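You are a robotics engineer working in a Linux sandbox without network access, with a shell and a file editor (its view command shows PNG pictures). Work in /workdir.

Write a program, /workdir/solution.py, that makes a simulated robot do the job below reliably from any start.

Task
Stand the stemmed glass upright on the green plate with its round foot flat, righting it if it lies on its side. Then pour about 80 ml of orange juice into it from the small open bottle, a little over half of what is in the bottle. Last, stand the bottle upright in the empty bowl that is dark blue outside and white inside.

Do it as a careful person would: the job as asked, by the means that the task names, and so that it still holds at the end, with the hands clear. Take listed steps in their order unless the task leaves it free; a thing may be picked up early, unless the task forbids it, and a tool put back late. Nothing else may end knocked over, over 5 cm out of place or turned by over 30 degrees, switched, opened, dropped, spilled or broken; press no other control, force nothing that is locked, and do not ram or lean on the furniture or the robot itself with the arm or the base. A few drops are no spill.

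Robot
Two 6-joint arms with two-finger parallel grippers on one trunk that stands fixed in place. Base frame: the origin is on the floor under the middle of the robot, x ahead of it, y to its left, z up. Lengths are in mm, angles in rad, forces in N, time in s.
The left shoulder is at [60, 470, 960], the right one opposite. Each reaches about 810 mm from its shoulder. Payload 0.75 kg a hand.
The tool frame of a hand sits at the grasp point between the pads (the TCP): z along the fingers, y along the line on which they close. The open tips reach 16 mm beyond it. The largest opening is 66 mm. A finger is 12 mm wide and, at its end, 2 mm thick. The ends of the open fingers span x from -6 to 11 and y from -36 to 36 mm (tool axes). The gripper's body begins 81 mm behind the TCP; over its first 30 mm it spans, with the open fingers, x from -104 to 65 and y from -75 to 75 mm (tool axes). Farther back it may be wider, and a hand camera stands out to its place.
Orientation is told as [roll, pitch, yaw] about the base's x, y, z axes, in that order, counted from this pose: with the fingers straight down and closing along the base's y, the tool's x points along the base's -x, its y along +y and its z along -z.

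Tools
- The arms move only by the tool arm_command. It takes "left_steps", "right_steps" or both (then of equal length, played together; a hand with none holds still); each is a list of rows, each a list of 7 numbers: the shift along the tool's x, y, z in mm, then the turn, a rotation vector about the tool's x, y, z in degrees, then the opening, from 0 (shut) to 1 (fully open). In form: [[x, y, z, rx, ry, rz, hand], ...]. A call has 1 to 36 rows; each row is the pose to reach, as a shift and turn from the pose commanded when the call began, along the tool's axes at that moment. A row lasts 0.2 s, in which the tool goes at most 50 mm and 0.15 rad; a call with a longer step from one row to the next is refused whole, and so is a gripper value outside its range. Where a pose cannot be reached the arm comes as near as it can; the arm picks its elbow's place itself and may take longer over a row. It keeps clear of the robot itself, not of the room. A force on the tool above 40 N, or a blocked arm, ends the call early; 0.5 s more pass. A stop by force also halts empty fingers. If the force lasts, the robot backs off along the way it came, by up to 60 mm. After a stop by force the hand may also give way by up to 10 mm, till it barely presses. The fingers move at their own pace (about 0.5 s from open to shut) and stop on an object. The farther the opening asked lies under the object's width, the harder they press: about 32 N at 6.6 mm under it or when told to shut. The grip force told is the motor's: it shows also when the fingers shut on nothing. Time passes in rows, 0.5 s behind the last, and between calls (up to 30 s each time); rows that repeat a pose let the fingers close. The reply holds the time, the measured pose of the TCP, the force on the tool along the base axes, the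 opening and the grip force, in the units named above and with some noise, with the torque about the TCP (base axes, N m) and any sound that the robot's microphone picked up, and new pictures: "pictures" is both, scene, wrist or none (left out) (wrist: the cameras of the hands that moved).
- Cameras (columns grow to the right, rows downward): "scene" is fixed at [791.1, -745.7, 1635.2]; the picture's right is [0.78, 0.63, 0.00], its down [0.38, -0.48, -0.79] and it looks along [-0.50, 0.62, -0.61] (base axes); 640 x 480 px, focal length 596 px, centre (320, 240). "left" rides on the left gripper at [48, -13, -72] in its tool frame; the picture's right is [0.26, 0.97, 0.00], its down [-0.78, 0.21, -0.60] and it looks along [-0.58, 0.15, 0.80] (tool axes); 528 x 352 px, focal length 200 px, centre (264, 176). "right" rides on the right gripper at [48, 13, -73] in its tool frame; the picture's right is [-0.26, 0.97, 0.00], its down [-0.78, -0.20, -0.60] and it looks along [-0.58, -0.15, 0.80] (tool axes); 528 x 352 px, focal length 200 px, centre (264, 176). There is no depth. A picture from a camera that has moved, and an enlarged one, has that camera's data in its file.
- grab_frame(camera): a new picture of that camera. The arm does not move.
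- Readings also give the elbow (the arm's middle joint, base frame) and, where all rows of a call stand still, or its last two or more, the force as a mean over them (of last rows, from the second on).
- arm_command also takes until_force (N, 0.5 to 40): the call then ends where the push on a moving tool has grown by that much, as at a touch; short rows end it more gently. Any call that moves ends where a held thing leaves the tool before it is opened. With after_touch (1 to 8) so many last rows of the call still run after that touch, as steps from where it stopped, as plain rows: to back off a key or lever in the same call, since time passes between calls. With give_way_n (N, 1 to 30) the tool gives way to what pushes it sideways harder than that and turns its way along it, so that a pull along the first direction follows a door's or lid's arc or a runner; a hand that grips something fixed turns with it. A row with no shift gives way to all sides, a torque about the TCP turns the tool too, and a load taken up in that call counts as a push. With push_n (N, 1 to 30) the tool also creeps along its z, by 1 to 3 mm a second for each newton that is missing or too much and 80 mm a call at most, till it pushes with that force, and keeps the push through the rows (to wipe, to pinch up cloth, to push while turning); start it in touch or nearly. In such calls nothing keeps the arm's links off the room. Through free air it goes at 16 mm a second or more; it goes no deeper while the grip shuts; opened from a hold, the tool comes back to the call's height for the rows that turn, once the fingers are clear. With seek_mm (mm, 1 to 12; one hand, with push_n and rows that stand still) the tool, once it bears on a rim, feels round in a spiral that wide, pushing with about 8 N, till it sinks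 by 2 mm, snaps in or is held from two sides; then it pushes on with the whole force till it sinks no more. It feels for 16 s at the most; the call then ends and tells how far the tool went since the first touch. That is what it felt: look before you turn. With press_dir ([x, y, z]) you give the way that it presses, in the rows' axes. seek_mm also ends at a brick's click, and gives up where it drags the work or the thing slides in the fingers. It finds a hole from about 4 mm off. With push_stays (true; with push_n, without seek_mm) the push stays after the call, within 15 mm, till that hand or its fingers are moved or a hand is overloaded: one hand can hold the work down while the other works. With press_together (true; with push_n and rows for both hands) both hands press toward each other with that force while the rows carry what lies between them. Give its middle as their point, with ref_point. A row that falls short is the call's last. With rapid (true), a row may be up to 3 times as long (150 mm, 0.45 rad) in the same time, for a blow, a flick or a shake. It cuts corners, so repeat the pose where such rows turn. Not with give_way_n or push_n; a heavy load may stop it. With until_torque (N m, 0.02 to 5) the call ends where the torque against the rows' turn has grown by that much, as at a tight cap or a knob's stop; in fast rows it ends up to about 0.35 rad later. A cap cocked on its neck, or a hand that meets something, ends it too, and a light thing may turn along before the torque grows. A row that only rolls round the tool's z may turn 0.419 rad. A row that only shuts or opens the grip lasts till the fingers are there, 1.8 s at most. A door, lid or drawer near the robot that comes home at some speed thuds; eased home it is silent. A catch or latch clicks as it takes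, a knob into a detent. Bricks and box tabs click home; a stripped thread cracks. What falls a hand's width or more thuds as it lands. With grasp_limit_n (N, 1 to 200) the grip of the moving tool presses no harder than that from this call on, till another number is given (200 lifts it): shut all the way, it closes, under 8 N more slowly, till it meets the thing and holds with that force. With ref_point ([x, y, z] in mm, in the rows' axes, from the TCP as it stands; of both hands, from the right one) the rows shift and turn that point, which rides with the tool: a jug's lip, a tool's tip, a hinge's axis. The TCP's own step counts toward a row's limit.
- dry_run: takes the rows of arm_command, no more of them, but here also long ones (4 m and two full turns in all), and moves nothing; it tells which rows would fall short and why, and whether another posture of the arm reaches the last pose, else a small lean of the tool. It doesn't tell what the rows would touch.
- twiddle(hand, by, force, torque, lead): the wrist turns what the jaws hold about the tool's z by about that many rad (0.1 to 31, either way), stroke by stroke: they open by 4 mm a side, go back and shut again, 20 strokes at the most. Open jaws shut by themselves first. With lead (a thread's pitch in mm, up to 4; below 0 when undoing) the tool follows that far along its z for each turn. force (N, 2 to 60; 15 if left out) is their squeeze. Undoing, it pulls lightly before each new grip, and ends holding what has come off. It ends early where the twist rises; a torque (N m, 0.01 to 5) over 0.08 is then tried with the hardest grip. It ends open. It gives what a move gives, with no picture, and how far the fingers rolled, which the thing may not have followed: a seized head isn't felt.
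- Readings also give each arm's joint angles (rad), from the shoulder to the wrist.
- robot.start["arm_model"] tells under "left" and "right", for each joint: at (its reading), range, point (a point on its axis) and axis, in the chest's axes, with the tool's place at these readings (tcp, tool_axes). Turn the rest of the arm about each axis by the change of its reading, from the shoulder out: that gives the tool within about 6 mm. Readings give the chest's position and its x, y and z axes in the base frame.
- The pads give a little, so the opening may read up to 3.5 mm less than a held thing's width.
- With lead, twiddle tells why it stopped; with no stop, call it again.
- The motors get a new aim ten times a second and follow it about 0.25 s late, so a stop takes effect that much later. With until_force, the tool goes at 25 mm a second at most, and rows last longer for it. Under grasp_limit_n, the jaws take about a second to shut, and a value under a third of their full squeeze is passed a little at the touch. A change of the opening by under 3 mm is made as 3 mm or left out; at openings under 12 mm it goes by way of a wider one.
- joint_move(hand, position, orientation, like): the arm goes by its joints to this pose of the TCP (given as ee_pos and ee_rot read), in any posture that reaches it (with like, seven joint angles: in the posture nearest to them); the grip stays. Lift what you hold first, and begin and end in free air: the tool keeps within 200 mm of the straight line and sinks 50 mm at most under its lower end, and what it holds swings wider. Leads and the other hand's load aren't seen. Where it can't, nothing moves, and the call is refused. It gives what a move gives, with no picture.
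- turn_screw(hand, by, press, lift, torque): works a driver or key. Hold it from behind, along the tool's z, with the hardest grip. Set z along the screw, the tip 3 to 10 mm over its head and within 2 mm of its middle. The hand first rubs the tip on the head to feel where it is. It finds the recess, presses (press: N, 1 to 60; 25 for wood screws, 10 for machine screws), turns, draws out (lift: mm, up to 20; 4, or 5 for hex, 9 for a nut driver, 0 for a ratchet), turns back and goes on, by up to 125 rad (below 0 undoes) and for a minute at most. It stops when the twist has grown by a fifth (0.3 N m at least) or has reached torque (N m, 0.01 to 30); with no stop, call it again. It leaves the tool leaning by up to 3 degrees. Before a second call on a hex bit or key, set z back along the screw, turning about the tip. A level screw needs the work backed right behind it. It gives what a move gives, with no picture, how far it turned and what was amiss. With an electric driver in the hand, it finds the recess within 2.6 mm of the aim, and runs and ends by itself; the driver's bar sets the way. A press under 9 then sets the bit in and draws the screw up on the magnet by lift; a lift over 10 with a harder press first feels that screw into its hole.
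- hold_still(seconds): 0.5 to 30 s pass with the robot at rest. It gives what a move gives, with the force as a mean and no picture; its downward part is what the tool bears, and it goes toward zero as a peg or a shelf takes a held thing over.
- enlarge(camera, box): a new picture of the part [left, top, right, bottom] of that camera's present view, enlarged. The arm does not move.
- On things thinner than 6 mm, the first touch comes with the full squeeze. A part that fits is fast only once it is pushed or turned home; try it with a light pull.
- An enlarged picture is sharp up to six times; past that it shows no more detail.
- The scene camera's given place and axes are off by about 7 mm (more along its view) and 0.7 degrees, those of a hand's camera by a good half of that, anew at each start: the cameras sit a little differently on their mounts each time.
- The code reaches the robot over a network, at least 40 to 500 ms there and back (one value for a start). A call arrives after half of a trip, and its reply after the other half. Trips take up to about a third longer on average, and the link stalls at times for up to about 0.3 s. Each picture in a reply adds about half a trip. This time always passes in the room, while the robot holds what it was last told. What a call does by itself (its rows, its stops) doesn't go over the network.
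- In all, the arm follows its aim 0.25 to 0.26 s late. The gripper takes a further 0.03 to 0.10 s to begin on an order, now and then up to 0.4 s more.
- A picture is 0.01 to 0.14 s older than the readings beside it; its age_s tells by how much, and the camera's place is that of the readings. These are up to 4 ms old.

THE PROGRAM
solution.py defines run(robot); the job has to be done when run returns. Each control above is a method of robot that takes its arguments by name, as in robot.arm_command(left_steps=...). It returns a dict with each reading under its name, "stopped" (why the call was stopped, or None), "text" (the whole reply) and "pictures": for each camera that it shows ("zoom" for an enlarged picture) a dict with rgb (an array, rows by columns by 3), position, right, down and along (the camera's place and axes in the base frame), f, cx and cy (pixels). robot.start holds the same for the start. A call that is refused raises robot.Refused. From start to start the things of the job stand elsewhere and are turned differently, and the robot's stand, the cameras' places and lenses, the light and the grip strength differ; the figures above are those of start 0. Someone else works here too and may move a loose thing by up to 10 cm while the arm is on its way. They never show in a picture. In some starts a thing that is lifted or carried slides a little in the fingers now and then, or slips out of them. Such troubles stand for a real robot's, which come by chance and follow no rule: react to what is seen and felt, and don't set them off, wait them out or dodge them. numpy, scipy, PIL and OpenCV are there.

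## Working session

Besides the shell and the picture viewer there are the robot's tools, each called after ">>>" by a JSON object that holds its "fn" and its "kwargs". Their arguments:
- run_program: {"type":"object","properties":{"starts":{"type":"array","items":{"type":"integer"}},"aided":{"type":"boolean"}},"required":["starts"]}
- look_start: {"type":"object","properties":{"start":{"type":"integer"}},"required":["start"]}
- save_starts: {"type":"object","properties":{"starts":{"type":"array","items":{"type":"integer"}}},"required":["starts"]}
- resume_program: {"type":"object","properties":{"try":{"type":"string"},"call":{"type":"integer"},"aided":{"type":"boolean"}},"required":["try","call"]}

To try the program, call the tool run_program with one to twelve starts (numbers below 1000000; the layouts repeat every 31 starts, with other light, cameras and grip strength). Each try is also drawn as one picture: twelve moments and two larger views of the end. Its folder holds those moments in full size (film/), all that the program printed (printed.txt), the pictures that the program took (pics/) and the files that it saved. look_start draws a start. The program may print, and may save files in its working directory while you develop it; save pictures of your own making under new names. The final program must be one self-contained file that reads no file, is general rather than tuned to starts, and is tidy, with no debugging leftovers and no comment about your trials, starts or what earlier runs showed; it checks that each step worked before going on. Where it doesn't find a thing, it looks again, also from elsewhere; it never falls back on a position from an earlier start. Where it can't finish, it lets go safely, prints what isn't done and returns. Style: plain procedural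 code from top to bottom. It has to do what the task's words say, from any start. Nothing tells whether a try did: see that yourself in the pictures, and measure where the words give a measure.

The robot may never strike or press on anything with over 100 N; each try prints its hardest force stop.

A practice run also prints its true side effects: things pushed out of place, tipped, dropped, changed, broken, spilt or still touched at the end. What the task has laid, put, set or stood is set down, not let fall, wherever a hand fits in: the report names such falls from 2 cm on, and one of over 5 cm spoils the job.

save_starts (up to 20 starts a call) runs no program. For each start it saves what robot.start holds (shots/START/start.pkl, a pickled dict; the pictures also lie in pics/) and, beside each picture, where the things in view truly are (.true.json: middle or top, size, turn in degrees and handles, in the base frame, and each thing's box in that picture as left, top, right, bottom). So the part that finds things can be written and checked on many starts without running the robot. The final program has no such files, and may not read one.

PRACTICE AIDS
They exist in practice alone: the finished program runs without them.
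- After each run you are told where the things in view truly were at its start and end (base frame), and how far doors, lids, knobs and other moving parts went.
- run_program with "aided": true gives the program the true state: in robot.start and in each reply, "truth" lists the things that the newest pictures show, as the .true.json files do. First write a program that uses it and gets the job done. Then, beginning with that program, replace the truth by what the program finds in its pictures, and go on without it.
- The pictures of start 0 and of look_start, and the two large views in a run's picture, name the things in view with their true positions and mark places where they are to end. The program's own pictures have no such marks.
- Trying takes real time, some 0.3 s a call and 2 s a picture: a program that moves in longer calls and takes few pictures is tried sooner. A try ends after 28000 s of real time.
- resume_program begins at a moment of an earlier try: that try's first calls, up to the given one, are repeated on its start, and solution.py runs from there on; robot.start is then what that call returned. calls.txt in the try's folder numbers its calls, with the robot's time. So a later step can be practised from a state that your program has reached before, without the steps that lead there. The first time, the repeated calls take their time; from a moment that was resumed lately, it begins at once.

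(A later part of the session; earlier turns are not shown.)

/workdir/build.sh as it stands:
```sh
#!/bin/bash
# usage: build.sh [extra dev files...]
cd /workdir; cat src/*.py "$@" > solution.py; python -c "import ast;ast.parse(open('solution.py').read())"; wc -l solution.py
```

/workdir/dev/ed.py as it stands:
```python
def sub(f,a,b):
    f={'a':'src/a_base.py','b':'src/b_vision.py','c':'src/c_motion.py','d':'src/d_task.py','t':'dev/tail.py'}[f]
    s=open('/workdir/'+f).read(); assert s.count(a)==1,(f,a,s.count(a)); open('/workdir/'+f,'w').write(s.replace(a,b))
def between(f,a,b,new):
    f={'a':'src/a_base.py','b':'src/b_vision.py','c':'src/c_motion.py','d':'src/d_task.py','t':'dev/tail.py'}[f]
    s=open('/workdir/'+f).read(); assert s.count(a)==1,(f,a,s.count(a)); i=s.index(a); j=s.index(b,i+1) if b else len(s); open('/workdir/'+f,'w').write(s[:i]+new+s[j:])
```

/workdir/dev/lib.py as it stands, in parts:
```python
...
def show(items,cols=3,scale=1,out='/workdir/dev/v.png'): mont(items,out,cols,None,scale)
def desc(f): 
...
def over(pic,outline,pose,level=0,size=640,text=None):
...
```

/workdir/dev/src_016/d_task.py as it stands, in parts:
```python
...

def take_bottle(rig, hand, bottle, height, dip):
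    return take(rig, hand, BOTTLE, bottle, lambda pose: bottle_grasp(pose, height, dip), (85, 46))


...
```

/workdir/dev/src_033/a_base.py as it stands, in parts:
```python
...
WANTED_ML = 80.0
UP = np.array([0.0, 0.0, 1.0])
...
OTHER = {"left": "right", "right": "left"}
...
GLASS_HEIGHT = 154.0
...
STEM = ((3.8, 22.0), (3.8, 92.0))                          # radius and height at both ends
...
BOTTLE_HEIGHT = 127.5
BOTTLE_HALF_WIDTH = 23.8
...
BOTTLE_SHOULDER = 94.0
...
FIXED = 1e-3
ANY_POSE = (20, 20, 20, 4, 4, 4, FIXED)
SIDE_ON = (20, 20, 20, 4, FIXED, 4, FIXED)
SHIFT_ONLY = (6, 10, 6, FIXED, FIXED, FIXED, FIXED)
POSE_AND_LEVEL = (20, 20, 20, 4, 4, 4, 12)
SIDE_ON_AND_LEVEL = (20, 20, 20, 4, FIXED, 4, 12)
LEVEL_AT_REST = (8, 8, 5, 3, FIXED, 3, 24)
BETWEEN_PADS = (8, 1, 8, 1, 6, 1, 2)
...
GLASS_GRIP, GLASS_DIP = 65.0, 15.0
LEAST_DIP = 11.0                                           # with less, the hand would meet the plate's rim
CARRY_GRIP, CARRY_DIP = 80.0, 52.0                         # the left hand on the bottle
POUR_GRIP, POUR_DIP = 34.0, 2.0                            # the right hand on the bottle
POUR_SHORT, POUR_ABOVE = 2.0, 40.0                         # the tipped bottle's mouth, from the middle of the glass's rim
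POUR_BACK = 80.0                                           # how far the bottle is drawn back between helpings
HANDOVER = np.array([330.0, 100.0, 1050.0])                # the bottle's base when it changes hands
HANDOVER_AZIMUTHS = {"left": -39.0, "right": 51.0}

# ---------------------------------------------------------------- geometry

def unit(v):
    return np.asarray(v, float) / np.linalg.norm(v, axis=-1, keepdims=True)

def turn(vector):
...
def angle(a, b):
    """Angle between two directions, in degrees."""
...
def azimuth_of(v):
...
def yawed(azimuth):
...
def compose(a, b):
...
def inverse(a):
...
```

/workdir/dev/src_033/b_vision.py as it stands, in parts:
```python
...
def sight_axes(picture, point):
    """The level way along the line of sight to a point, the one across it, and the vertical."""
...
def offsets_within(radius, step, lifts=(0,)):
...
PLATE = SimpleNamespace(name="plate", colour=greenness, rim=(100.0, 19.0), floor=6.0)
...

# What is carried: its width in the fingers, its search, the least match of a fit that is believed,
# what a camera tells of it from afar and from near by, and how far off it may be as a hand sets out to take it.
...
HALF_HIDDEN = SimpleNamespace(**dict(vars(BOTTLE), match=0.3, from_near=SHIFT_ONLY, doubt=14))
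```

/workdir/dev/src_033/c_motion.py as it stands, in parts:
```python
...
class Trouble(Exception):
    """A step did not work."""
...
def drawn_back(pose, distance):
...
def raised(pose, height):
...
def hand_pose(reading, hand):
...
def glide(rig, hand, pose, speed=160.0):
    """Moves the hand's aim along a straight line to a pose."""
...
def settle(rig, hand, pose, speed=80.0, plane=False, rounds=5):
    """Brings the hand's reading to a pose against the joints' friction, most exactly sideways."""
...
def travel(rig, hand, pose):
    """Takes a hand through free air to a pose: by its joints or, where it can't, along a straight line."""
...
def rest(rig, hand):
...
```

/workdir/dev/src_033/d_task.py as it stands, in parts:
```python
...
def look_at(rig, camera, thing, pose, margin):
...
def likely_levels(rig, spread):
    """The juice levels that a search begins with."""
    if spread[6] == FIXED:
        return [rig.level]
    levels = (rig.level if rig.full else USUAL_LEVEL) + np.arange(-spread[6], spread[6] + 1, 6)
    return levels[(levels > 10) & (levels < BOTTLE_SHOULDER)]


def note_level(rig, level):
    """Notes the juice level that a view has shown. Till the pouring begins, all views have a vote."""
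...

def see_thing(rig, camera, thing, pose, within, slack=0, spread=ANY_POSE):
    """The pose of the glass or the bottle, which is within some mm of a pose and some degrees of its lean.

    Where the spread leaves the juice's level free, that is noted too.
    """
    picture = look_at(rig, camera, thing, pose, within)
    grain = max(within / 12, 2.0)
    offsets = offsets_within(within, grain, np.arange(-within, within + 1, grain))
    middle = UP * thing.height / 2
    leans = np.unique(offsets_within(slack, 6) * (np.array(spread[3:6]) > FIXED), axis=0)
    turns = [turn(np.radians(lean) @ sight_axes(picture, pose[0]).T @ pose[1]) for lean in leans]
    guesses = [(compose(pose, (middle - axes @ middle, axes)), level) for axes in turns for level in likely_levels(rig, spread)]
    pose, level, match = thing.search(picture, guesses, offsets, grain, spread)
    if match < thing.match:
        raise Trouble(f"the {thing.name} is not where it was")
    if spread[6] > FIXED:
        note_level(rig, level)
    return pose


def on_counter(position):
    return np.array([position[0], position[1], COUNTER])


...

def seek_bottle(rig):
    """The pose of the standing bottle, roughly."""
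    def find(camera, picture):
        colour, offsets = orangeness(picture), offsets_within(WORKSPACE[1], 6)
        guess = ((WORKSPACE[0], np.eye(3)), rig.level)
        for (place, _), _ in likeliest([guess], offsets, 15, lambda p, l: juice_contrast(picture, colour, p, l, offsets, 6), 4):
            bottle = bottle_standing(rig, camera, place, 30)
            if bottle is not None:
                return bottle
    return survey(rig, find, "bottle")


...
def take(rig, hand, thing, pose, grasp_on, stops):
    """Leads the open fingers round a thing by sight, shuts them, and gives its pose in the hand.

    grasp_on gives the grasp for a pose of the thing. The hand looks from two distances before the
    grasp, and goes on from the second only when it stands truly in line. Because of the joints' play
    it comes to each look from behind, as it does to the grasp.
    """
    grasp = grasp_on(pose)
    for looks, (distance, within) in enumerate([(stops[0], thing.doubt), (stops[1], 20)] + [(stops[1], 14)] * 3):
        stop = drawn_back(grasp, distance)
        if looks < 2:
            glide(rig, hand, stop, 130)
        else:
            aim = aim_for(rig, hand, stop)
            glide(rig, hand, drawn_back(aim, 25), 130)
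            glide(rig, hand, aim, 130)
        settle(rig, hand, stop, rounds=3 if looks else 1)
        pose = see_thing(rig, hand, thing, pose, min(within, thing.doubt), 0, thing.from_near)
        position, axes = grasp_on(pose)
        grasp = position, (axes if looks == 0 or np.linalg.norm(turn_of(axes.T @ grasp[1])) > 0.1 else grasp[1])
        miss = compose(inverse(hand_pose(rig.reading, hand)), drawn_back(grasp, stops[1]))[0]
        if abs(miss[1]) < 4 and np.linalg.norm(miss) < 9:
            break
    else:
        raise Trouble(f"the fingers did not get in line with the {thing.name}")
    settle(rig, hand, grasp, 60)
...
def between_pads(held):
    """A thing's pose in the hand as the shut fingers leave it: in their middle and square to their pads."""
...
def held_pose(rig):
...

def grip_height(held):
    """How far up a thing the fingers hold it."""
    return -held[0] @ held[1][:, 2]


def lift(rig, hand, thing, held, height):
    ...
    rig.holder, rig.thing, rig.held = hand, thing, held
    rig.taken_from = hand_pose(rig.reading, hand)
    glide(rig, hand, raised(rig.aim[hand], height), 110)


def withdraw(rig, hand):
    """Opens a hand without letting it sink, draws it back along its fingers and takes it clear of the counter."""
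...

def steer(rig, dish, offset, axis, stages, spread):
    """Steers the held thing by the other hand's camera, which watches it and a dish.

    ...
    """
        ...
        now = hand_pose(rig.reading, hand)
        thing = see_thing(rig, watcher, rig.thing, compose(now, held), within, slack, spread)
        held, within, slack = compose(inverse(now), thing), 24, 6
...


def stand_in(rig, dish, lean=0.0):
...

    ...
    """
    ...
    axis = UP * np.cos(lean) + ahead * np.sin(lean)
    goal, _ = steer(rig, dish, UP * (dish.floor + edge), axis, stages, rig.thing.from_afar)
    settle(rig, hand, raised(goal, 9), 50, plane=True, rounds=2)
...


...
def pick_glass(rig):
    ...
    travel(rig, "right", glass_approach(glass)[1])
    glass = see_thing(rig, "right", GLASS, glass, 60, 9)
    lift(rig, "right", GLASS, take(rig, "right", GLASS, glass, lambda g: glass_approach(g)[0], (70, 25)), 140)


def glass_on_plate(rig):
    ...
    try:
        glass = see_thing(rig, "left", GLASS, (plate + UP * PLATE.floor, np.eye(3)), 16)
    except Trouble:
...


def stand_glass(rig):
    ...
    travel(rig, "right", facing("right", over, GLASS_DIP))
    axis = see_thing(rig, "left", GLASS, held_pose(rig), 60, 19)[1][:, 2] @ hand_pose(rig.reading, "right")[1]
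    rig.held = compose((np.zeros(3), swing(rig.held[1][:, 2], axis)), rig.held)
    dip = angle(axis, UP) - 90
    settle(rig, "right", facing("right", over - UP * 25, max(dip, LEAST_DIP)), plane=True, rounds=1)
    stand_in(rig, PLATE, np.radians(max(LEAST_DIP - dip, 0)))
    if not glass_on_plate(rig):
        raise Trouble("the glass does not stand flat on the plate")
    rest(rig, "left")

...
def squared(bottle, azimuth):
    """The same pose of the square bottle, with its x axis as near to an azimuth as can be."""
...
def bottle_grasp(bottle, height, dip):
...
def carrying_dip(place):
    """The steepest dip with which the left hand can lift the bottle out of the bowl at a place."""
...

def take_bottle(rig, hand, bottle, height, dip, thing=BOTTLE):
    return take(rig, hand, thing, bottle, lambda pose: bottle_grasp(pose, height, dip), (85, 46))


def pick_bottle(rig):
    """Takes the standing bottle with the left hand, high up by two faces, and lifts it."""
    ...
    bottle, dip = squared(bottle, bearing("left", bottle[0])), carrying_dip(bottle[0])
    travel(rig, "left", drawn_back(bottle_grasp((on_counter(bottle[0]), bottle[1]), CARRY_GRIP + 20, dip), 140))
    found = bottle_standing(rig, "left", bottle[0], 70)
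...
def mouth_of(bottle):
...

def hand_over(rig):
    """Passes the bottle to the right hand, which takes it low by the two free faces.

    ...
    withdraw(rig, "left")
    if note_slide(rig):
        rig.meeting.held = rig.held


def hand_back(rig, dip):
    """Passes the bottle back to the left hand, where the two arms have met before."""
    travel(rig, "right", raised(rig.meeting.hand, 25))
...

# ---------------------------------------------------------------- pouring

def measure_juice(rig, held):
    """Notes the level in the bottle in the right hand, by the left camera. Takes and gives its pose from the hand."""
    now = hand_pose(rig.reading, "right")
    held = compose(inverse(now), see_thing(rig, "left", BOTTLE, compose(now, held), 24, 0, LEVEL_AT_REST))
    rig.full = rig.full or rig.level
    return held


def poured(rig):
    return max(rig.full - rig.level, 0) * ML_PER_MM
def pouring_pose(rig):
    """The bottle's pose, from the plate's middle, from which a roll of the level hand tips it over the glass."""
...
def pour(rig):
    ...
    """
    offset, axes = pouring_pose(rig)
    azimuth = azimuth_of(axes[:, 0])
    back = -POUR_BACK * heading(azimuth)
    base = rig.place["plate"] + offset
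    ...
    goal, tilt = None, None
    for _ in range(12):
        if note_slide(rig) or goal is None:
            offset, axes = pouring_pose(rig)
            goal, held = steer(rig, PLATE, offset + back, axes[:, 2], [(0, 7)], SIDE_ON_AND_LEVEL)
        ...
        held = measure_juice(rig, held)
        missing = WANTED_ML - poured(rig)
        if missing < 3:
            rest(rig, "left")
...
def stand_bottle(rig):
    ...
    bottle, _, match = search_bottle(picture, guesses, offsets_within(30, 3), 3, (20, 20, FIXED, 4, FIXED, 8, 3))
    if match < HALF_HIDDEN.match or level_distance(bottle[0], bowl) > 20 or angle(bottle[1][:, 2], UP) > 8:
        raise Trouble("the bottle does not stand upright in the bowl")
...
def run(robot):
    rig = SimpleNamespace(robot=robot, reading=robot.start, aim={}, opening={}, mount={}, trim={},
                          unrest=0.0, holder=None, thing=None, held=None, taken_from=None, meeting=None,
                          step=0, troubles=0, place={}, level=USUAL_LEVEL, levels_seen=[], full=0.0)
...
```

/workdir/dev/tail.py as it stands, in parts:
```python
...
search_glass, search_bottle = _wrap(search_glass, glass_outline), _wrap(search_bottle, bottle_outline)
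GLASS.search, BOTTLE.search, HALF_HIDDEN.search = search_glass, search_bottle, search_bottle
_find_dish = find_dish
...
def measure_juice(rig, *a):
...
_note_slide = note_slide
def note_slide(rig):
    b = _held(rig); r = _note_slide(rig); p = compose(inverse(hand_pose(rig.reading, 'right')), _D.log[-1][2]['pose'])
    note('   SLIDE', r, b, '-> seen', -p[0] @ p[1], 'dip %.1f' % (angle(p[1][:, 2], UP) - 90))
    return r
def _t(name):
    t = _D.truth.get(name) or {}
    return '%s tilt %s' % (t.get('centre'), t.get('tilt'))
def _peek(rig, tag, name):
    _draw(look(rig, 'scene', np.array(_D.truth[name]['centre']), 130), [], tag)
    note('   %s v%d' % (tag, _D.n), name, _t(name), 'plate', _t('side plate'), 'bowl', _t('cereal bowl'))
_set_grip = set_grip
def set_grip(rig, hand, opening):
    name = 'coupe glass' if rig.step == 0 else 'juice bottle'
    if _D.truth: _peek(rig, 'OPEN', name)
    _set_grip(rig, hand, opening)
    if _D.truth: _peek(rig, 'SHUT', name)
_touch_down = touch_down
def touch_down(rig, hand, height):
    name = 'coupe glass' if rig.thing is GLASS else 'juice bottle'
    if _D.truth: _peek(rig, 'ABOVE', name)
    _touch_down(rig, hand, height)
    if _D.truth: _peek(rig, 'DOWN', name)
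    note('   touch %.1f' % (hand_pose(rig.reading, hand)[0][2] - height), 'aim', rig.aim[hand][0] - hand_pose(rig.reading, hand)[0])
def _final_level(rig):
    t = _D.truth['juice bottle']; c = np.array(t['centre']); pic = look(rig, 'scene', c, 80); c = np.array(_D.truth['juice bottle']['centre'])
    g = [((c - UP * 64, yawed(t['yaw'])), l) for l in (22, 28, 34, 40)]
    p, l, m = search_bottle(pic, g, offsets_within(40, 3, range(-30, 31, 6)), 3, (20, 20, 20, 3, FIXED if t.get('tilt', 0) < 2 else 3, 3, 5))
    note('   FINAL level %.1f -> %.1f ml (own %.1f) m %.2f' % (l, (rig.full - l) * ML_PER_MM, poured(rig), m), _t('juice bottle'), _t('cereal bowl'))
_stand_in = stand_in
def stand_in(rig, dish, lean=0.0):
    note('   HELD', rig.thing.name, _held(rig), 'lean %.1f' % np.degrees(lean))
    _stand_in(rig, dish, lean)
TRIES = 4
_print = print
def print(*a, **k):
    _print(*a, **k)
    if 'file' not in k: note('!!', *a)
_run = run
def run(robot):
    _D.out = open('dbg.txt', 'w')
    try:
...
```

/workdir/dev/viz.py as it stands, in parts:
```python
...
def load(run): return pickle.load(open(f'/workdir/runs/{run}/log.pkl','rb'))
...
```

View /workdir/dev/v.png

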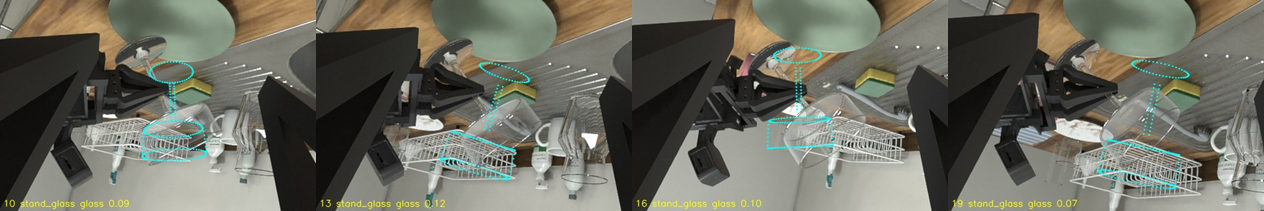

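```bash
cd /workdir; cat > dev/e40.py <<'EOF'
exec(open('/workdir/dev/ed.py').read())
sub('a','''SHIFT_ONLY = (6, 10, 6, FIXED, FIXED, FIXED, FIXED)
POSE_AND_LEVEL = (20, 20, 20, 4, 4, 4, 12)
''','')
sub('a','''LEAST_DIP = 11.0                                           # with less, the hand would meet the plate's rim
''','''LEAST_DIP = 11.0                                           # with less, the hand would meet the plate's rim
MOST_LEAN = 15.0                                           # from which the glass is still rocked onto its foot
''')
between('a','HANDOVER = np.array','\n\n\n# ------','''HANDOVER = np.array([200.0, 60.0, 1050.0])                 # the bottle's base when it changes hands
HANDOVER_AZIMUTHS = {"left": -95.0, "right": 85.0}''')
between('b','# What is carried:',None,'''# What is carried: its width in the fingers, its search, the least match that is believed, the spread of its fit.
GLASS = SimpleNamespace(name="glass", height=GLASS_HEIGHT, width=2 * STEM[0][0], search=search_glass, match=0.14, spread=ANY_POSE)
BOTTLE = SimpleNamespace(name="bottle", height=BOTTLE_HEIGHT, width=2 * BOTTLE_HALF_WIDTH, search=search_bottle, match=0.42, spread=SIDE_ON)
''')
sub('d','''    if spread[6] == FIXED:
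        return [rig.level]''','''    if spread[6] < 6:
        return [rig.level]''')
between('d','def see_thing(','def on_counter','''def see_thing(rig, camera, thing, poses, within, slack=0, spread=None):
    """The pose of the glass or the bottle, which is within some mm of one of some poses and some degrees of its lean.

    Where the spread leaves the juice's level free, that is noted too.
    """
    picture, spread = look_at(rig, camera, thing, poses[0], within), spread or thing.spread
    grain = max(within / 12, 2.0)
    offsets = offsets_within(within, grain, np.arange(-within, within + 1, grain))
    middle, sight = UP * thing.height / 2, sight_axes(picture, poses[0][0])
    leans = np.radians(np.unique(offsets_within(slack, 6) * (np.array(spread[3:6]) > FIXED), axis=0)) @ sight.T
    guesses = [(compose(pose, (middle - axes @ middle, axes)), level) for pose in poses
               for axes in turn(leans @ pose[1]) for level in likely_levels(rig, spread)]
    pose, level, match = thing.search(picture, guesses, offsets, grain, spread)
    if match < thing.match:
        raise Trouble(f"the {thing.name} is not where it was")
    if spread[6] > FIXED:
        note_level(rig, level)
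    return pose


''')
sub('d','[(stops[0], thing.doubt), (stops[1], 20)]','[(stops[0], 36), (stops[1], 20)]')
sub('d','see_thing(rig, hand, thing, pose, min(within, thing.doubt), 0, thing.from_near)','see_thing(rig, hand, thing, [pose], within)')
sub('d','''def grip_height(held):''','''def pivoted(rig, angles):
    """The poses that the held thing would have if it had pivoted between the pads by some degrees."""
    position, axes = hand_pose(rig.reading, rig.holder)
    return [compose((position, axes @ turn([0, np.radians(a), 0])), rig.held) for a in angles]


def grip_height(held):''')
sub('d','''    rig.taken_from = hand_pose(rig.reading, hand)
''','''    rig.taken_from = held_pose(rig)
''')
sub('d','def steer(rig, dish, offset, axis, stages, spread):','def steer(rig, dish, offset, axis, stages, spread=None):')
sub('d','rig.thing, compose(now, held), within','rig.thing, [compose(now, held)], within')
sub('d','axis, stages, rig.thing.from_afar)','axis, stages)')
sub('d','GLASS, glass, 60, 9)','GLASS, [glass], 60, 9)')
sub('d','GLASS, (plate + UP * PLATE.floor, np.eye(3)), 16)','GLASS, [(plate + UP * PLATE.floor, np.eye(3))], 16)')
sub('d','''see_thing(rig, "left", GLASS, held_pose(rig), 60, 19)[1]''','''see_thing(rig, "left", GLASS, pivoted(rig, range(-12, 49, 12)), 60, 6)[1]''')
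sub('d','''    dip = angle(axis, UP) - 90
''','''    dip = angle(axis, UP) - 90
    if LEAST_DIP - dip > MOST_LEAN:
        put_back(rig)
        raise Trouble("the glass has pivoted too far in the fingers and has to be taken anew")
''')
sub('d','''def take_bottle(rig, hand, bottle, height, dip, thing=BOTTLE):
    return take(rig, hand, thing, bottle,''','''def take_bottle(rig, hand, bottle, height, dip):
    return take(rig, hand, BOTTLE, bottle,''')
between('d','def note_slide(rig):','# ---------------------------------------------------------------- pouring','''def note_slide(rig):
    """Notes, by the right hand's camera, how the bottle has slid or pivoted between its pads. Gives whether it has."""
    picture = look_at(rig, "right", BOTTLE, held_pose(rig), 20)
    hand = hand_pose(rig.reading, "right")
    guesses = [(pose, rig.level) for pose in pivoted(rig, range(-24, 25, 6))]
    bottle, _, match = search_bottle(picture, guesses, offsets_within(18, 2)[:, [0, 2, 1]] @ hand[1].T, 2, BETWEEN_PADS)
    held = between_pads(compose(inverse(hand), bottle))
    if match < 0.7 or np.linalg.norm(mouth_of(held) - mouth_of(rig.held)) < 8:
        return False
    rig.held = held
    return True


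def pass_bottle(rig, dip):
    """Passes the bottle to the other hand. The hands face each other; the left takes it high and the right low."""
    giver, taker = rig.holder, OTHER[rig.holder]
    bottle = HANDOVER, yawed(HANDOVER_AZIMUTHS[giver])
    travel(rig, giver, compose(bottle, inverse(rig.held)))
    if giver == "right" and note_slide(rig):
        glide(rig, giver, compose(bottle, inverse(rig.held)), 80)
    height = POUR_GRIP if taker == "right" else np.clip(grip_height(rig.held) + 42, CARRY_GRIP, BOTTLE_SHOULDER - 6)
    bottle = squared(held_pose(rig), HANDOVER_AZIMUTHS[taker])
    travel(rig, taker, drawn_back(bottle_grasp(bottle, height, dip), 130))
    rig.held = take_bottle(rig, taker, see_thing(rig, taker, BOTTLE, [bottle], 72, 6), height, dip)
    rig.holder = taker
    withdraw(rig, giver)


def put_back(rig):
    """Sets down what a hand holds where it was taken from."""
    rest(rig, OTHER[rig.holder])
    if rig.holder == "right" and rig.thing is BOTTLE:
        pass_bottle(rig, carrying_dip(rig.taken_from[0]))
    down = compose(rig.taken_from, inverse(rig.held))
    travel(rig, rig.holder, raised(down, 150))
    settle(rig, rig.holder, raised(down, 36), rounds=1)
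    touch_down(rig, rig.holder, down[0][2])
    withdraw(rig, rig.holder)


''')
between('d','def measure_juice(rig, held):','def poured','''def measure_juice(rig, held):
    """Notes the level in the bottle in the right hand, by the left camera. Takes and gives its pose from the hand."""
    now = hand_pose(rig.reading, "right")
    return compose(inverse(now), see_thing(rig, "left", BOTTLE, [compose(now, held)], 24, 0, LEVEL_AT_REST))


''')
sub('d','''    offset, axes = pouring_pose(rig)
    azimuth = azimuth_of(axes[:, 0])
''','''    note_slide(rig)
    offset, axes = pouring_pose(rig)
    azimuth = azimuth_of(axes[:, 0])
''')
sub('d','''    for _ in range(12):
        if note_slide(rig) or goal is None:
''','''    for _ in range(18):
        if goal is None:
''')
sub('d','''        missing = WANTED_ML - poured(rig)
''','''        if note_slide(rig):
            goal = None
            continue
        rig.full = rig.full or rig.level
        missing = WANTED_ML - poured(rig)
''')
sub('d','        hand_over(rig)\n','        pass_bottle(rig, POUR_DIP)\n')
sub('d','        hand_back(rig, dip)\n','        pass_bottle(rig, dip)\n')
sub('d','match < HALF_HIDDEN.match or','match < 0.7 * BOTTLE.match or')
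sub('d',' meeting=None,','')
sub('t','GLASS.search, BOTTLE.search, HALF_HIDDEN.search = search_glass, search_bottle, search_bottle','GLASS.search, BOTTLE.search = search_glass, search_bottle')
EOF
python dev/e40.py && ./build.sh dev/tail.py
cat > dev/t41.py <<'EOF'
import os; os.environ['OMP_NUM_THREADS']='1'
exec(open('/workdir/dev/lib.py').read())
from multiprocessing import Pool
cv2.setNumThreads(1)
B=pickle.load(open('/workdir/dev/bot.pkl','rb'))
B=[b for b in B if b['kind'] in('pick',)][-70:]
def one(b):
    guesses,offsets,grain,spread=b['args']
    out=[]
    for sp in (ANY_POSE,SIDE_ON):
        f=search_bottle(b['pic'],guesses,offsets,grain,sp); out.append(f)
    old=b['fit']
    return out,old
print(B[0].keys(), type(B[0]['fit']))
with Pool(2) as p:
    R=p.map(one,B)
D=[]
for b,((a,s),old) in zip(B,R):
    S=sight_axes(b['pic'],a[0][0]); op=old['pose'] if isinstance(old,dict) else old[0]; om=old['match'] if isinstance(old,dict) else old[2]
    g=lambda p:p[0]+p[1][:,2]*80
    D.append([*((g(a[0])-g(op))@S),*((g(s[0])-g(op))@S),om,a[2],s[2]])
D=np.array(D); np.set_printoptions(precision=2,suppress=True,linewidth=200)
print(D.mean(0)); print(D.std(0)); print(D.min(0)); print(D.max(0))
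EOF
python dev/t41.py
```

```text
1371 solution.py
dict_keys(['run', 'v', 'kind', 'pic', 'args', 'fit', 'truth', 'full', 'hands']) <class 'dict'>
[ 0.5   0.02 -0.41  0.05  0.05 -0.3   0.71  0.67  0.68]
[1.49 0.51 2.02 2.5  0.48 2.35 0.07 0.07 0.07]
[-4.03 -1.33 -8.57 -8.94 -2.06 -8.65  0.49  0.51  0.5 ]
[ 5.86  2.59  9.73  7.61  1.63 10.75  0.82  0.8   0.81]
```

```bash
cd /workdir; cat >> dev/t41.py <<'EOF'
ims=[]
for b,((a,s),old),d in zip(B,R,D):
    if np.abs(d[:6]).max()>4:
        print(b['run'],b['v'],d,'lev',b['args'][0][0][1], 'old',desc((old['pose'],old['level'],old['match'])),'| any',desc(a),'| side',desc(s))
        if len(ims)<12: ims+=[over(b['pic'],bottle_outline,*f[:2],size=330,text=t) for f,t in (((old['pose'],old['level']),'old'),(a,'any'),(s,'side'))]
show(ims,6)
EOF
python dev/t41.py | tail -n +6 | cut -c1-330
```

```text
021_start2 22 [ 0.51 -0.42 -0.36 -5.91  0.64  4.29  0.71  0.63  0.64] lev 71.40108912708153 old [456.4 271.9 895. ] tilt 3.8 az -3 yaw 41.2 lev 71.4 m 0.71 | any [454.5 274.5 894.8] tilt 5.7 az -25 yaw 41.0 lev 71.4 m 0.63 | side [453.9 276.7 899.2] tilt 2.8 az -9 yaw 41.0 lev 71.4 m 0.64
022_start25 22 [-3.07  2.59  9.73 -8.94  1.63 10.75  0.55  0.51  0.55] lev 49.273652913626805 old [547.4 217.3 920.3] tilt 6.3 az 32 yaw 3.3 lev 49.3 m 0.55 | any [535.2 217.1 931.5] tilt 12.7 az 23 yaw 3.1 lev 49.3 m 0.51 | side [537.9 217.6 931.1] tilt 6.4 az 29 yaw 3.3 lev 49.3 m 0.55
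023_start13 75 [-4.03  0.77 -2.78 -1.84  0.08  0.45  0.69  0.63  0.62] lev 26.88868695551407 old [411.6 -40.7 908.7] tilt 0.9 az 120 yaw 33.0 lev 26.9 m 0.69 | any [415.4 -45.4 906.7] tilt 8.1 az 125 yaw 31.8 lev 26.9 m 0.63 | side [410.8 -40.1 909.2] tilt 1.5 az 118 yaw 32.8 lev 26.9 m 0.62
026_start14 28 [ 5.86  0.26 -8.57  7.61 -0.66 -8.65  0.49  0.51  0.5 ] lev 59.90533128870084 old [506.2 334.3 909.3] tilt 9.5 az -103 yaw 62.1 lev 59.9 m 0.49 | any [518.9 326.5 900.6] tilt 9.0 az -145 yaw 54.4 lev 59.9 m 0.51 | side [516.8 331.9 901.2] tilt 11.4 az -116 yaw 61.9 lev 59.9 m 0.50
026_start14 30 [ 0.5   0.02 -0.05 -5.08 -0.01 -4.7   0.63  0.6   0.57] lev 59.90533371905365 old [504.8 320.6 913.6] tilt 7.4 az -78 yaw 58.7 lev 59.9 m 0.63 | any [505.1 320.5 913.6] tilt 7.4 az -77 yaw 59.0 lev 59.9 m 0.60 | side [506.1 320.4 908.8] tilt 6.8 az -115 yaw 54.2 lev 59.9 m 0.57
026_start6 23 [ 2.76 -0.53 -5.07  2.09 -0.49 -5.27  0.6   0.58  0.57] lev 73.60114671371525 old [440.6 322.9 897.7] tilt 2.9 az -132 yaw 60.7 lev 73.6 m 0.60 | any [440.2 323.4 892.7] tilt 3.5 az -88 yaw 56.7 lev 73.6 m 0.58 | side [447.7 318.7 892.7] tilt 5.8 az 179 yaw 54.3 lev 73.6 m 0.57
026_start7 23 [-1.79 -1.08  0.58 -6.22 -2.06  2.24  0.66  0.64  0.65] lev 81.8116860529522 old [426.7 237.2 881.9] tilt 3.5 az 158 yaw 29.7 lev 81.8 m 0.66 | any [426.1 239.2 882.6] tilt 4.3 az 176 yaw 33.4 lev 81.8 m 0.64 | side [425.7 239.7 884.6] tilt 6.9 az 165 yaw 33.9 lev 81.8 m 0.65
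026_start9 22 [ 3.16 -0.4  -2.7   6.78  0.35 -5.69  0.74  0.65  0.6 ] lev 71.44811960737775 old [349.2 218.3 891.3] tilt 4.4 az -99 yaw 19.5 lev 71.4 m 0.74 | any [348.9 220.2 889.1] tilt 7.8 az -86 yaw 19.1 lev 71.4 m 0.65 | side [348.6 219.8 886.5] tilt 9.7 az -74 yaw 18.2 lev 71.4 m 0.60
```

View /workdir/dev/v.png

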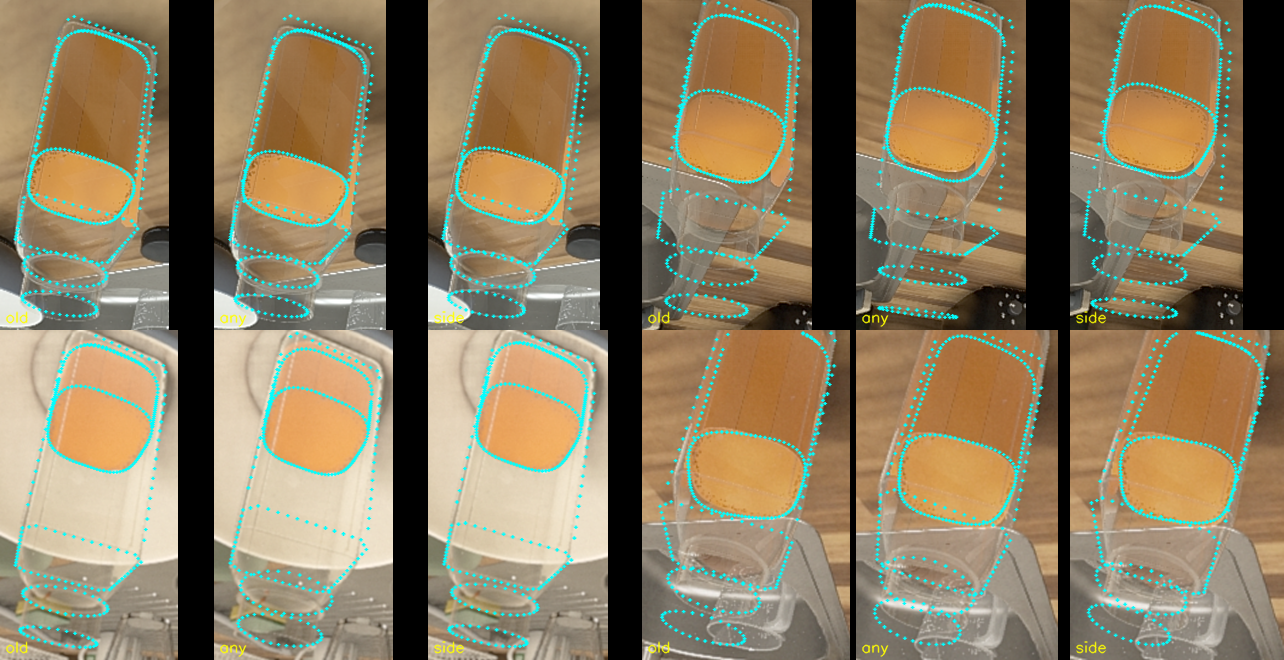

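```bash
cd /workdir; cat > dev/t42.py <<'EOF'
import os; os.environ['OMP_NUM_THREADS']='1'
exec(open('/workdir/dev/lib.py').read())
from multiprocessing import Pool
cv2.setNumThreads(1)
B=pickle.load(open('/workdir/dev/bot.pkl','rb'))
B=[b for b in B if b['kind'] in('pick_bottle','seek_bottle') and b['run']>='021']
def one(b):
    guesses,offsets,grain,spread=b['args']; scene=b['kind']=='seek_bottle'
    if spread[6]<1: return None
    spread=(20,20,15,3,FIXED if scene else 3,8,12)
    G=[((guesses[0][0][0],yawed(a)),l) for a in range(0,90,15) for l in (60,66,72,78,84)]
    return search_bottle(b['pic'],G,offsets_within(30 if scene else 70,4,range(-24,25,8)),4,spread)
with Pool(2) as p: R=p.map(one,B)
for k in ('seek_bottle','pick_bottle'):
    print(k,' '.join('%s:%.0f/%.2f'%(b['run'].replace('start',''),r[1],r[2]) for b,r in zip(B,R) if r and b['kind']==k))
EOF
python dev/t42.py
```

```text
seek_bottle 021_1:71/0.80 021_2:71/0.78 021_4:71/0.86 022_11:70/0.65 022_2:71/0.78 022_25:54/0.67 022_4:71/0.86 023_13:70/0.70 023_2:71/0.78 023_25:54/0.67 023_3:71/0.67 026_0:68/0.71 026_10:71/0.70 026_12:71/0.65 026_14:94/0.44 026_14:93/0.22 026_14:73/0.27 026_14:74/0.19 026_14:70/0.54 026_16:71/0.76 026_17:71/0.80 026_18:70/0.70 026_5:69/0.59 026_6:70/0.65 026_7:71/0.63 026_8:71/0.72 026_9:70/0.72 033_16:71/0.76 033_19:71/0.81 033_7:71/0.62
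pick_bottle 021_1:71/0.71 021_2:70/0.74 021_4:69/0.74 022_11:71/0.75 022_2:70/0.75 022_25:71/0.74 022_4:69/0.74 023_13:72/0.71 023_2:82/0.75 023_25:71/0.78 023_3:72/0.72 026_0:71/0.78 026_10:72/0.70 026_12:72/0.78 026_14:60/0.58 026_16:70/0.74 026_17:56/0.68 026_18:71/0.64 026_5:72/0.76 026_6:72/0.57 026_7:83/0.74 026_8:72/0.73 026_9:68/0.52 033_16:69/0.72 033_19:70/0.66 033_7:72/0.73
```

```bash
cd /workdir; cat > dev/t43.py <<'EOF'
exec(open('/workdir/dev/lib.py').read())
B=pickle.load(open('/workdir/dev/bot.pkl','rb'))
want=[('023_start2','pick_bottle'),('026_start7','pick_bottle'),('026_start17','pick_bottle'),('026_start14','pick_bottle'),('022_start25','seek_bottle'),('026_start9','pick_bottle')]
ims=[]
for run,k in want:
    b=[b for b in B if b['kind']==k and b['run']==run][0]
    guesses,offsets,grain,spread=b['args']; scene=k=='seek_bottle'
    for levels,s in (((60,66,72,78,84),12),((70.5,),1)):
        spread=(20,20,15,3,FIXED if scene else 3,8,s)
        G=[((guesses[0][0][0],yawed(a)),l) for a in range(0,90,15) for l in levels]
        f=search_bottle(b['pic'],G,offsets_within(30 if scene else 70,4,range(-24,25,8)),4,spread)
        print(run,desc(f), b['truth']['juice bottle']['centre'] if 'juice bottle' in b['truth'] else b['truth'].get('centre'))
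        ims.append(over(b['pic'],bottle_outline,*f[:2],size=330,text='%.0f %.2f'%f[1:]))
show(ims,6)
EOF
python dev/t43.py
```

```text
023_start2 [460.7 269.1 884.8] tilt 2.0 az 143 yaw 47.1 lev 81.8 m 0.75 [460.0, 274.0, 964.0]
023_start2 [452.4 276.  897.2] tilt 5.8 az -38 yaw 47.2 lev 70.5 m 0.74 [460.0, 274.0, 964.0]
026_start7 [425.6 249.4 880.6] tilt 4.6 az -173 yaw 37.6 lev 82.9 m 0.74 [419.0, 245.0, 964.0]
026_start7 [418.5 257.7 894.2] tilt 6.1 az -98 yaw 38.0 lev 71.5 m 0.71 [419.0, 245.0, 964.0]
026_start17 [350.3 246.  906.3] tilt 5.0 az -46 yaw 48.2 lev 56.0 m 0.68 [349.0, 239.0, 964.0]
026_start17 [351.5 246.2 895.1] tilt 2.1 az -82 yaw 49.6 lev 69.5 m 0.69 [349.0, 239.0, 964.0]
026_start14 [509.7 333.  915. ] tilt 5.5 az -127 yaw 57.0 lev 59.6 m 0.58 [506.0, 319.0, 964.0]
026_start14 [509.6 335.1 903.3] tilt 6.6 az -119 yaw 57.5 lev 71.7 m 0.57 [506.0, 319.0, 964.0]
022_start25 [539.3 248.6 901.3] tilt 1.0 az -180 yaw 4.0 lev 53.7 m 0.67 [556.0, 222.0, 964.0]
022_start25 [539.5 238.9 891.8] tilt 0.4 az -139 yaw 3.1 lev 69.6 m 0.65 [556.0, 222.0, 964.0]
026_start9 [343.1 232.6 888. ] tilt 15.6 az -76 yaw 24.9 lev 67.6 m 0.52 [347.0, 209.0, 964.0]
026_start9 [345.1 225.9 885. ] tilt 8.2 az -79 yaw 23.0 lev 70.2 m 0.61 [347.0, 209.0, 964.0]
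```

View /workdir/dev/v.png

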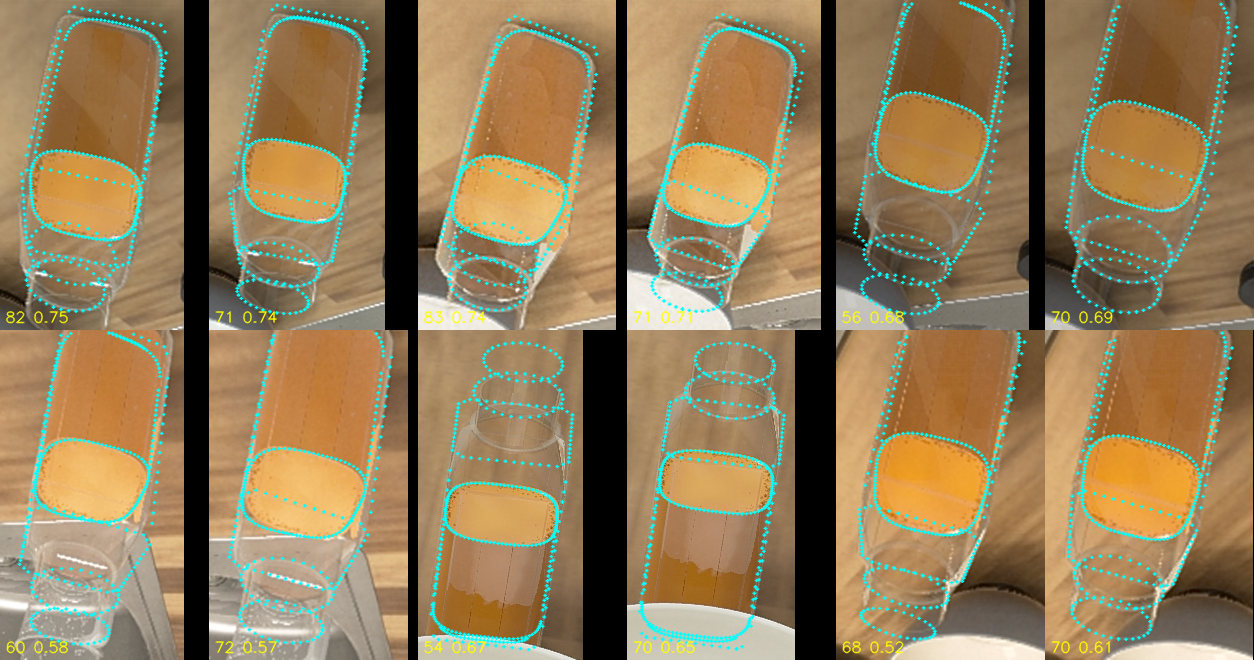

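```bash
cd /workdir; cat > dev/e41.py <<'EOF'
exec(open('/workdir/dev/ed.py').read())
sub('d','CARRY_GRIP + 20, dip), 140))','CARRY_GRIP - 25, dip), 160))')
sub('d','''    rig.held = take_bottle(rig, taker, see_thing(rig, taker, BOTTLE, [bottle], 72, 6), height, dip)
    rig.holder = taker
''','''    bottle = see_thing(rig, taker, BOTTLE, [bottle], 72, 6, SIDE_ON if rig.full else SIDE_ON_AND_LEVEL)
    rig.holder, rig.held = taker, take_bottle(rig, taker, bottle, height, dip)
''')
EOF
python dev/e41.py && ./build.sh dev/tail.py
```

```text
1371 solution.py
```

>>> {"fn": "run_program", "kwargs": {"starts": [20,19], "aided": true}}

```text
start 20: the program ran to its end; ended at 399 s after 247 calls; force stops 0; side effects: none; picture: runs/034_start20/film.png
truly, at the start (base frame, mm): coupe glass middle [421.0, -356.0, 951.0], turned -143.0 degrees; side plate middle [453.0, -261.0, 910.0], turned -72.0 degrees; juice bottle middle [348.0, 168.0, 964.0], turned -5.0 degrees; cereal bowl middle [508.0, 119.0, 934.0], turned -91.0 degrees; lid middle [430.0, -530.0, 1007.0], turned -90.0 degrees; tea tin middle [430.0, -530.0, 956.0], turned -90.0 degrees; bottle cap middle [520.0, 240.0, 908.0], turned -90.0 degrees; tea towel middle [433.0, 770.0, 903.0], its own corners [[319.0, 603.0, 901.0], [324.0, 605.0, 903.0], [323.0, 612.0, 904.0], [323.0, 616.0, 906.0]], 27% lying open; slice of bread middle [666.0, 507.0, 926.0]; slice of bread middle [664.0, 510.0, 913.0]; bread plate middle [665.0, 510.0, 910.0], turned -90.0 degrees
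truly, at the end (base frame, mm): coupe glass middle [457.0, -263.0, 983.0], turned -167.0 degrees; side plate middle [453.0, -261.0, 910.0], turned -72.0 degrees; juice bottle middle [515.0, 119.0, 972.0], turned -37.0 degrees; cereal bowl middle [512.0, 119.0, 934.0], turned -94.0 degrees; lid middle [430.0, -530.0, 1007.0], turned -90.0 degrees; bottle cap middle [520.0, 240.0, 908.0], turned -90.0 degrees; tea tin middle [430.0, -530.0, 956.0], turned -90.0 degrees
truly, parts that move: spray rocker turns from 12 (shut) to 0 (open) degrees: 0 at the start, 0 to 0 on the way, 0 at the end; spray head slides from 0 (shut) to 150 (open) mm: -0 at the start, -0 to -0 on the way, -0 at the end; pause button slides from 3 (shut) to 0 (open) mm: -0 at the start, -0 to -0 on the way, -0 at the end; toaster browning dial turns from 0 (shut) to 250 (open) degrees: 100 at the start, 100 to 100 on the way, 100 at the end; strainer knob slides from 0 (shut) to 4 (open) mm: 0 at the start, 0 to 0 on the way, 0 at the end
While standing the glass on the plate: the glass is not where it was.
Done: the glass stands on the plate with about 77 ml in it, the bottle in the bowl.

start 19: the program ran to its end; ended at 151 s after 70 calls; force stops 0; side effects: coupe is still touched; picture: runs/034_start19/film.png
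truly, at the start (base frame, mm): coupe glass middle [488.0, -338.0, 956.0], turned -49.0 degrees; side plate middle [479.0, -165.0, 910.0], turned 59.0 degrees; juice bottle middle [453.0, 320.0, 964.0], turned -78.0 degrees; cereal bowl middle [471.0, 135.0, 934.0], turned -149.0 degrees; lid middle [480.0, -480.0, 1007.0], turned -90.0 degrees; tea tin middle [480.0, -480.0, 956.0], turned -90.0 degrees; bottle cap middle [570.0, 290.0, 908.0], turned -90.0 degrees
truly, at the end (base frame, mm): coupe glass middle [507.0, -341.0, 998.0], turned 60.0 degrees; side plate middle [479.0, -165.0, 910.0], turned 59.0 degrees; juice bottle middle [453.0, 320.0, 964.0], turned -78.0 degrees; cereal bowl middle [471.0, 135.0, 934.0], turned -149.0 degrees; lid middle [480.0, -480.0, 1007.0], turned -90.0 degrees; tea tin middle [480.0, -480.0, 956.0], turned -90.0 degrees; sponge middle [725.0, -388.0, 914.0]; cut glass carafe middle [844.0, -258.0, 994.0], turned -82.0 degrees; dish brush middle [810.0, -503.0, 917.0], turned -2.0 degrees; bottle cap middle [570.0, 290.0, 908.0], turned -90.0 degrees; stained mug middle [925.0, -404.0, 945.0], turned -140.0 degrees
truly, parts that move: spray rocker turns from 12 (shut) to 0 (open) degrees: 0 at the start, 0 to 0 on the way, 0 at the end; spray head slides from 0 (shut) to 150 (open) mm: -0 at the start, -0 to -0 on the way, -0 at the end; pause button slides from 3 (shut) to 0 (open) mm: -0 at the start, -0 to -0 on the way, -0 at the end
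While standing the glass on the plate: the glass is not where it was.
While standing the glass on the plate: the glass is not where it was.
While standing the glass on the plate: the glass is not where it was.
While standing the glass on the plate: the glass is not where it was.
The glass could not be put back: the right arm did not get through: out of reach.
Not done: standing the glass on the plate, pouring the juice, standing the bottle in the bowl. About 0 ml are poured.
```

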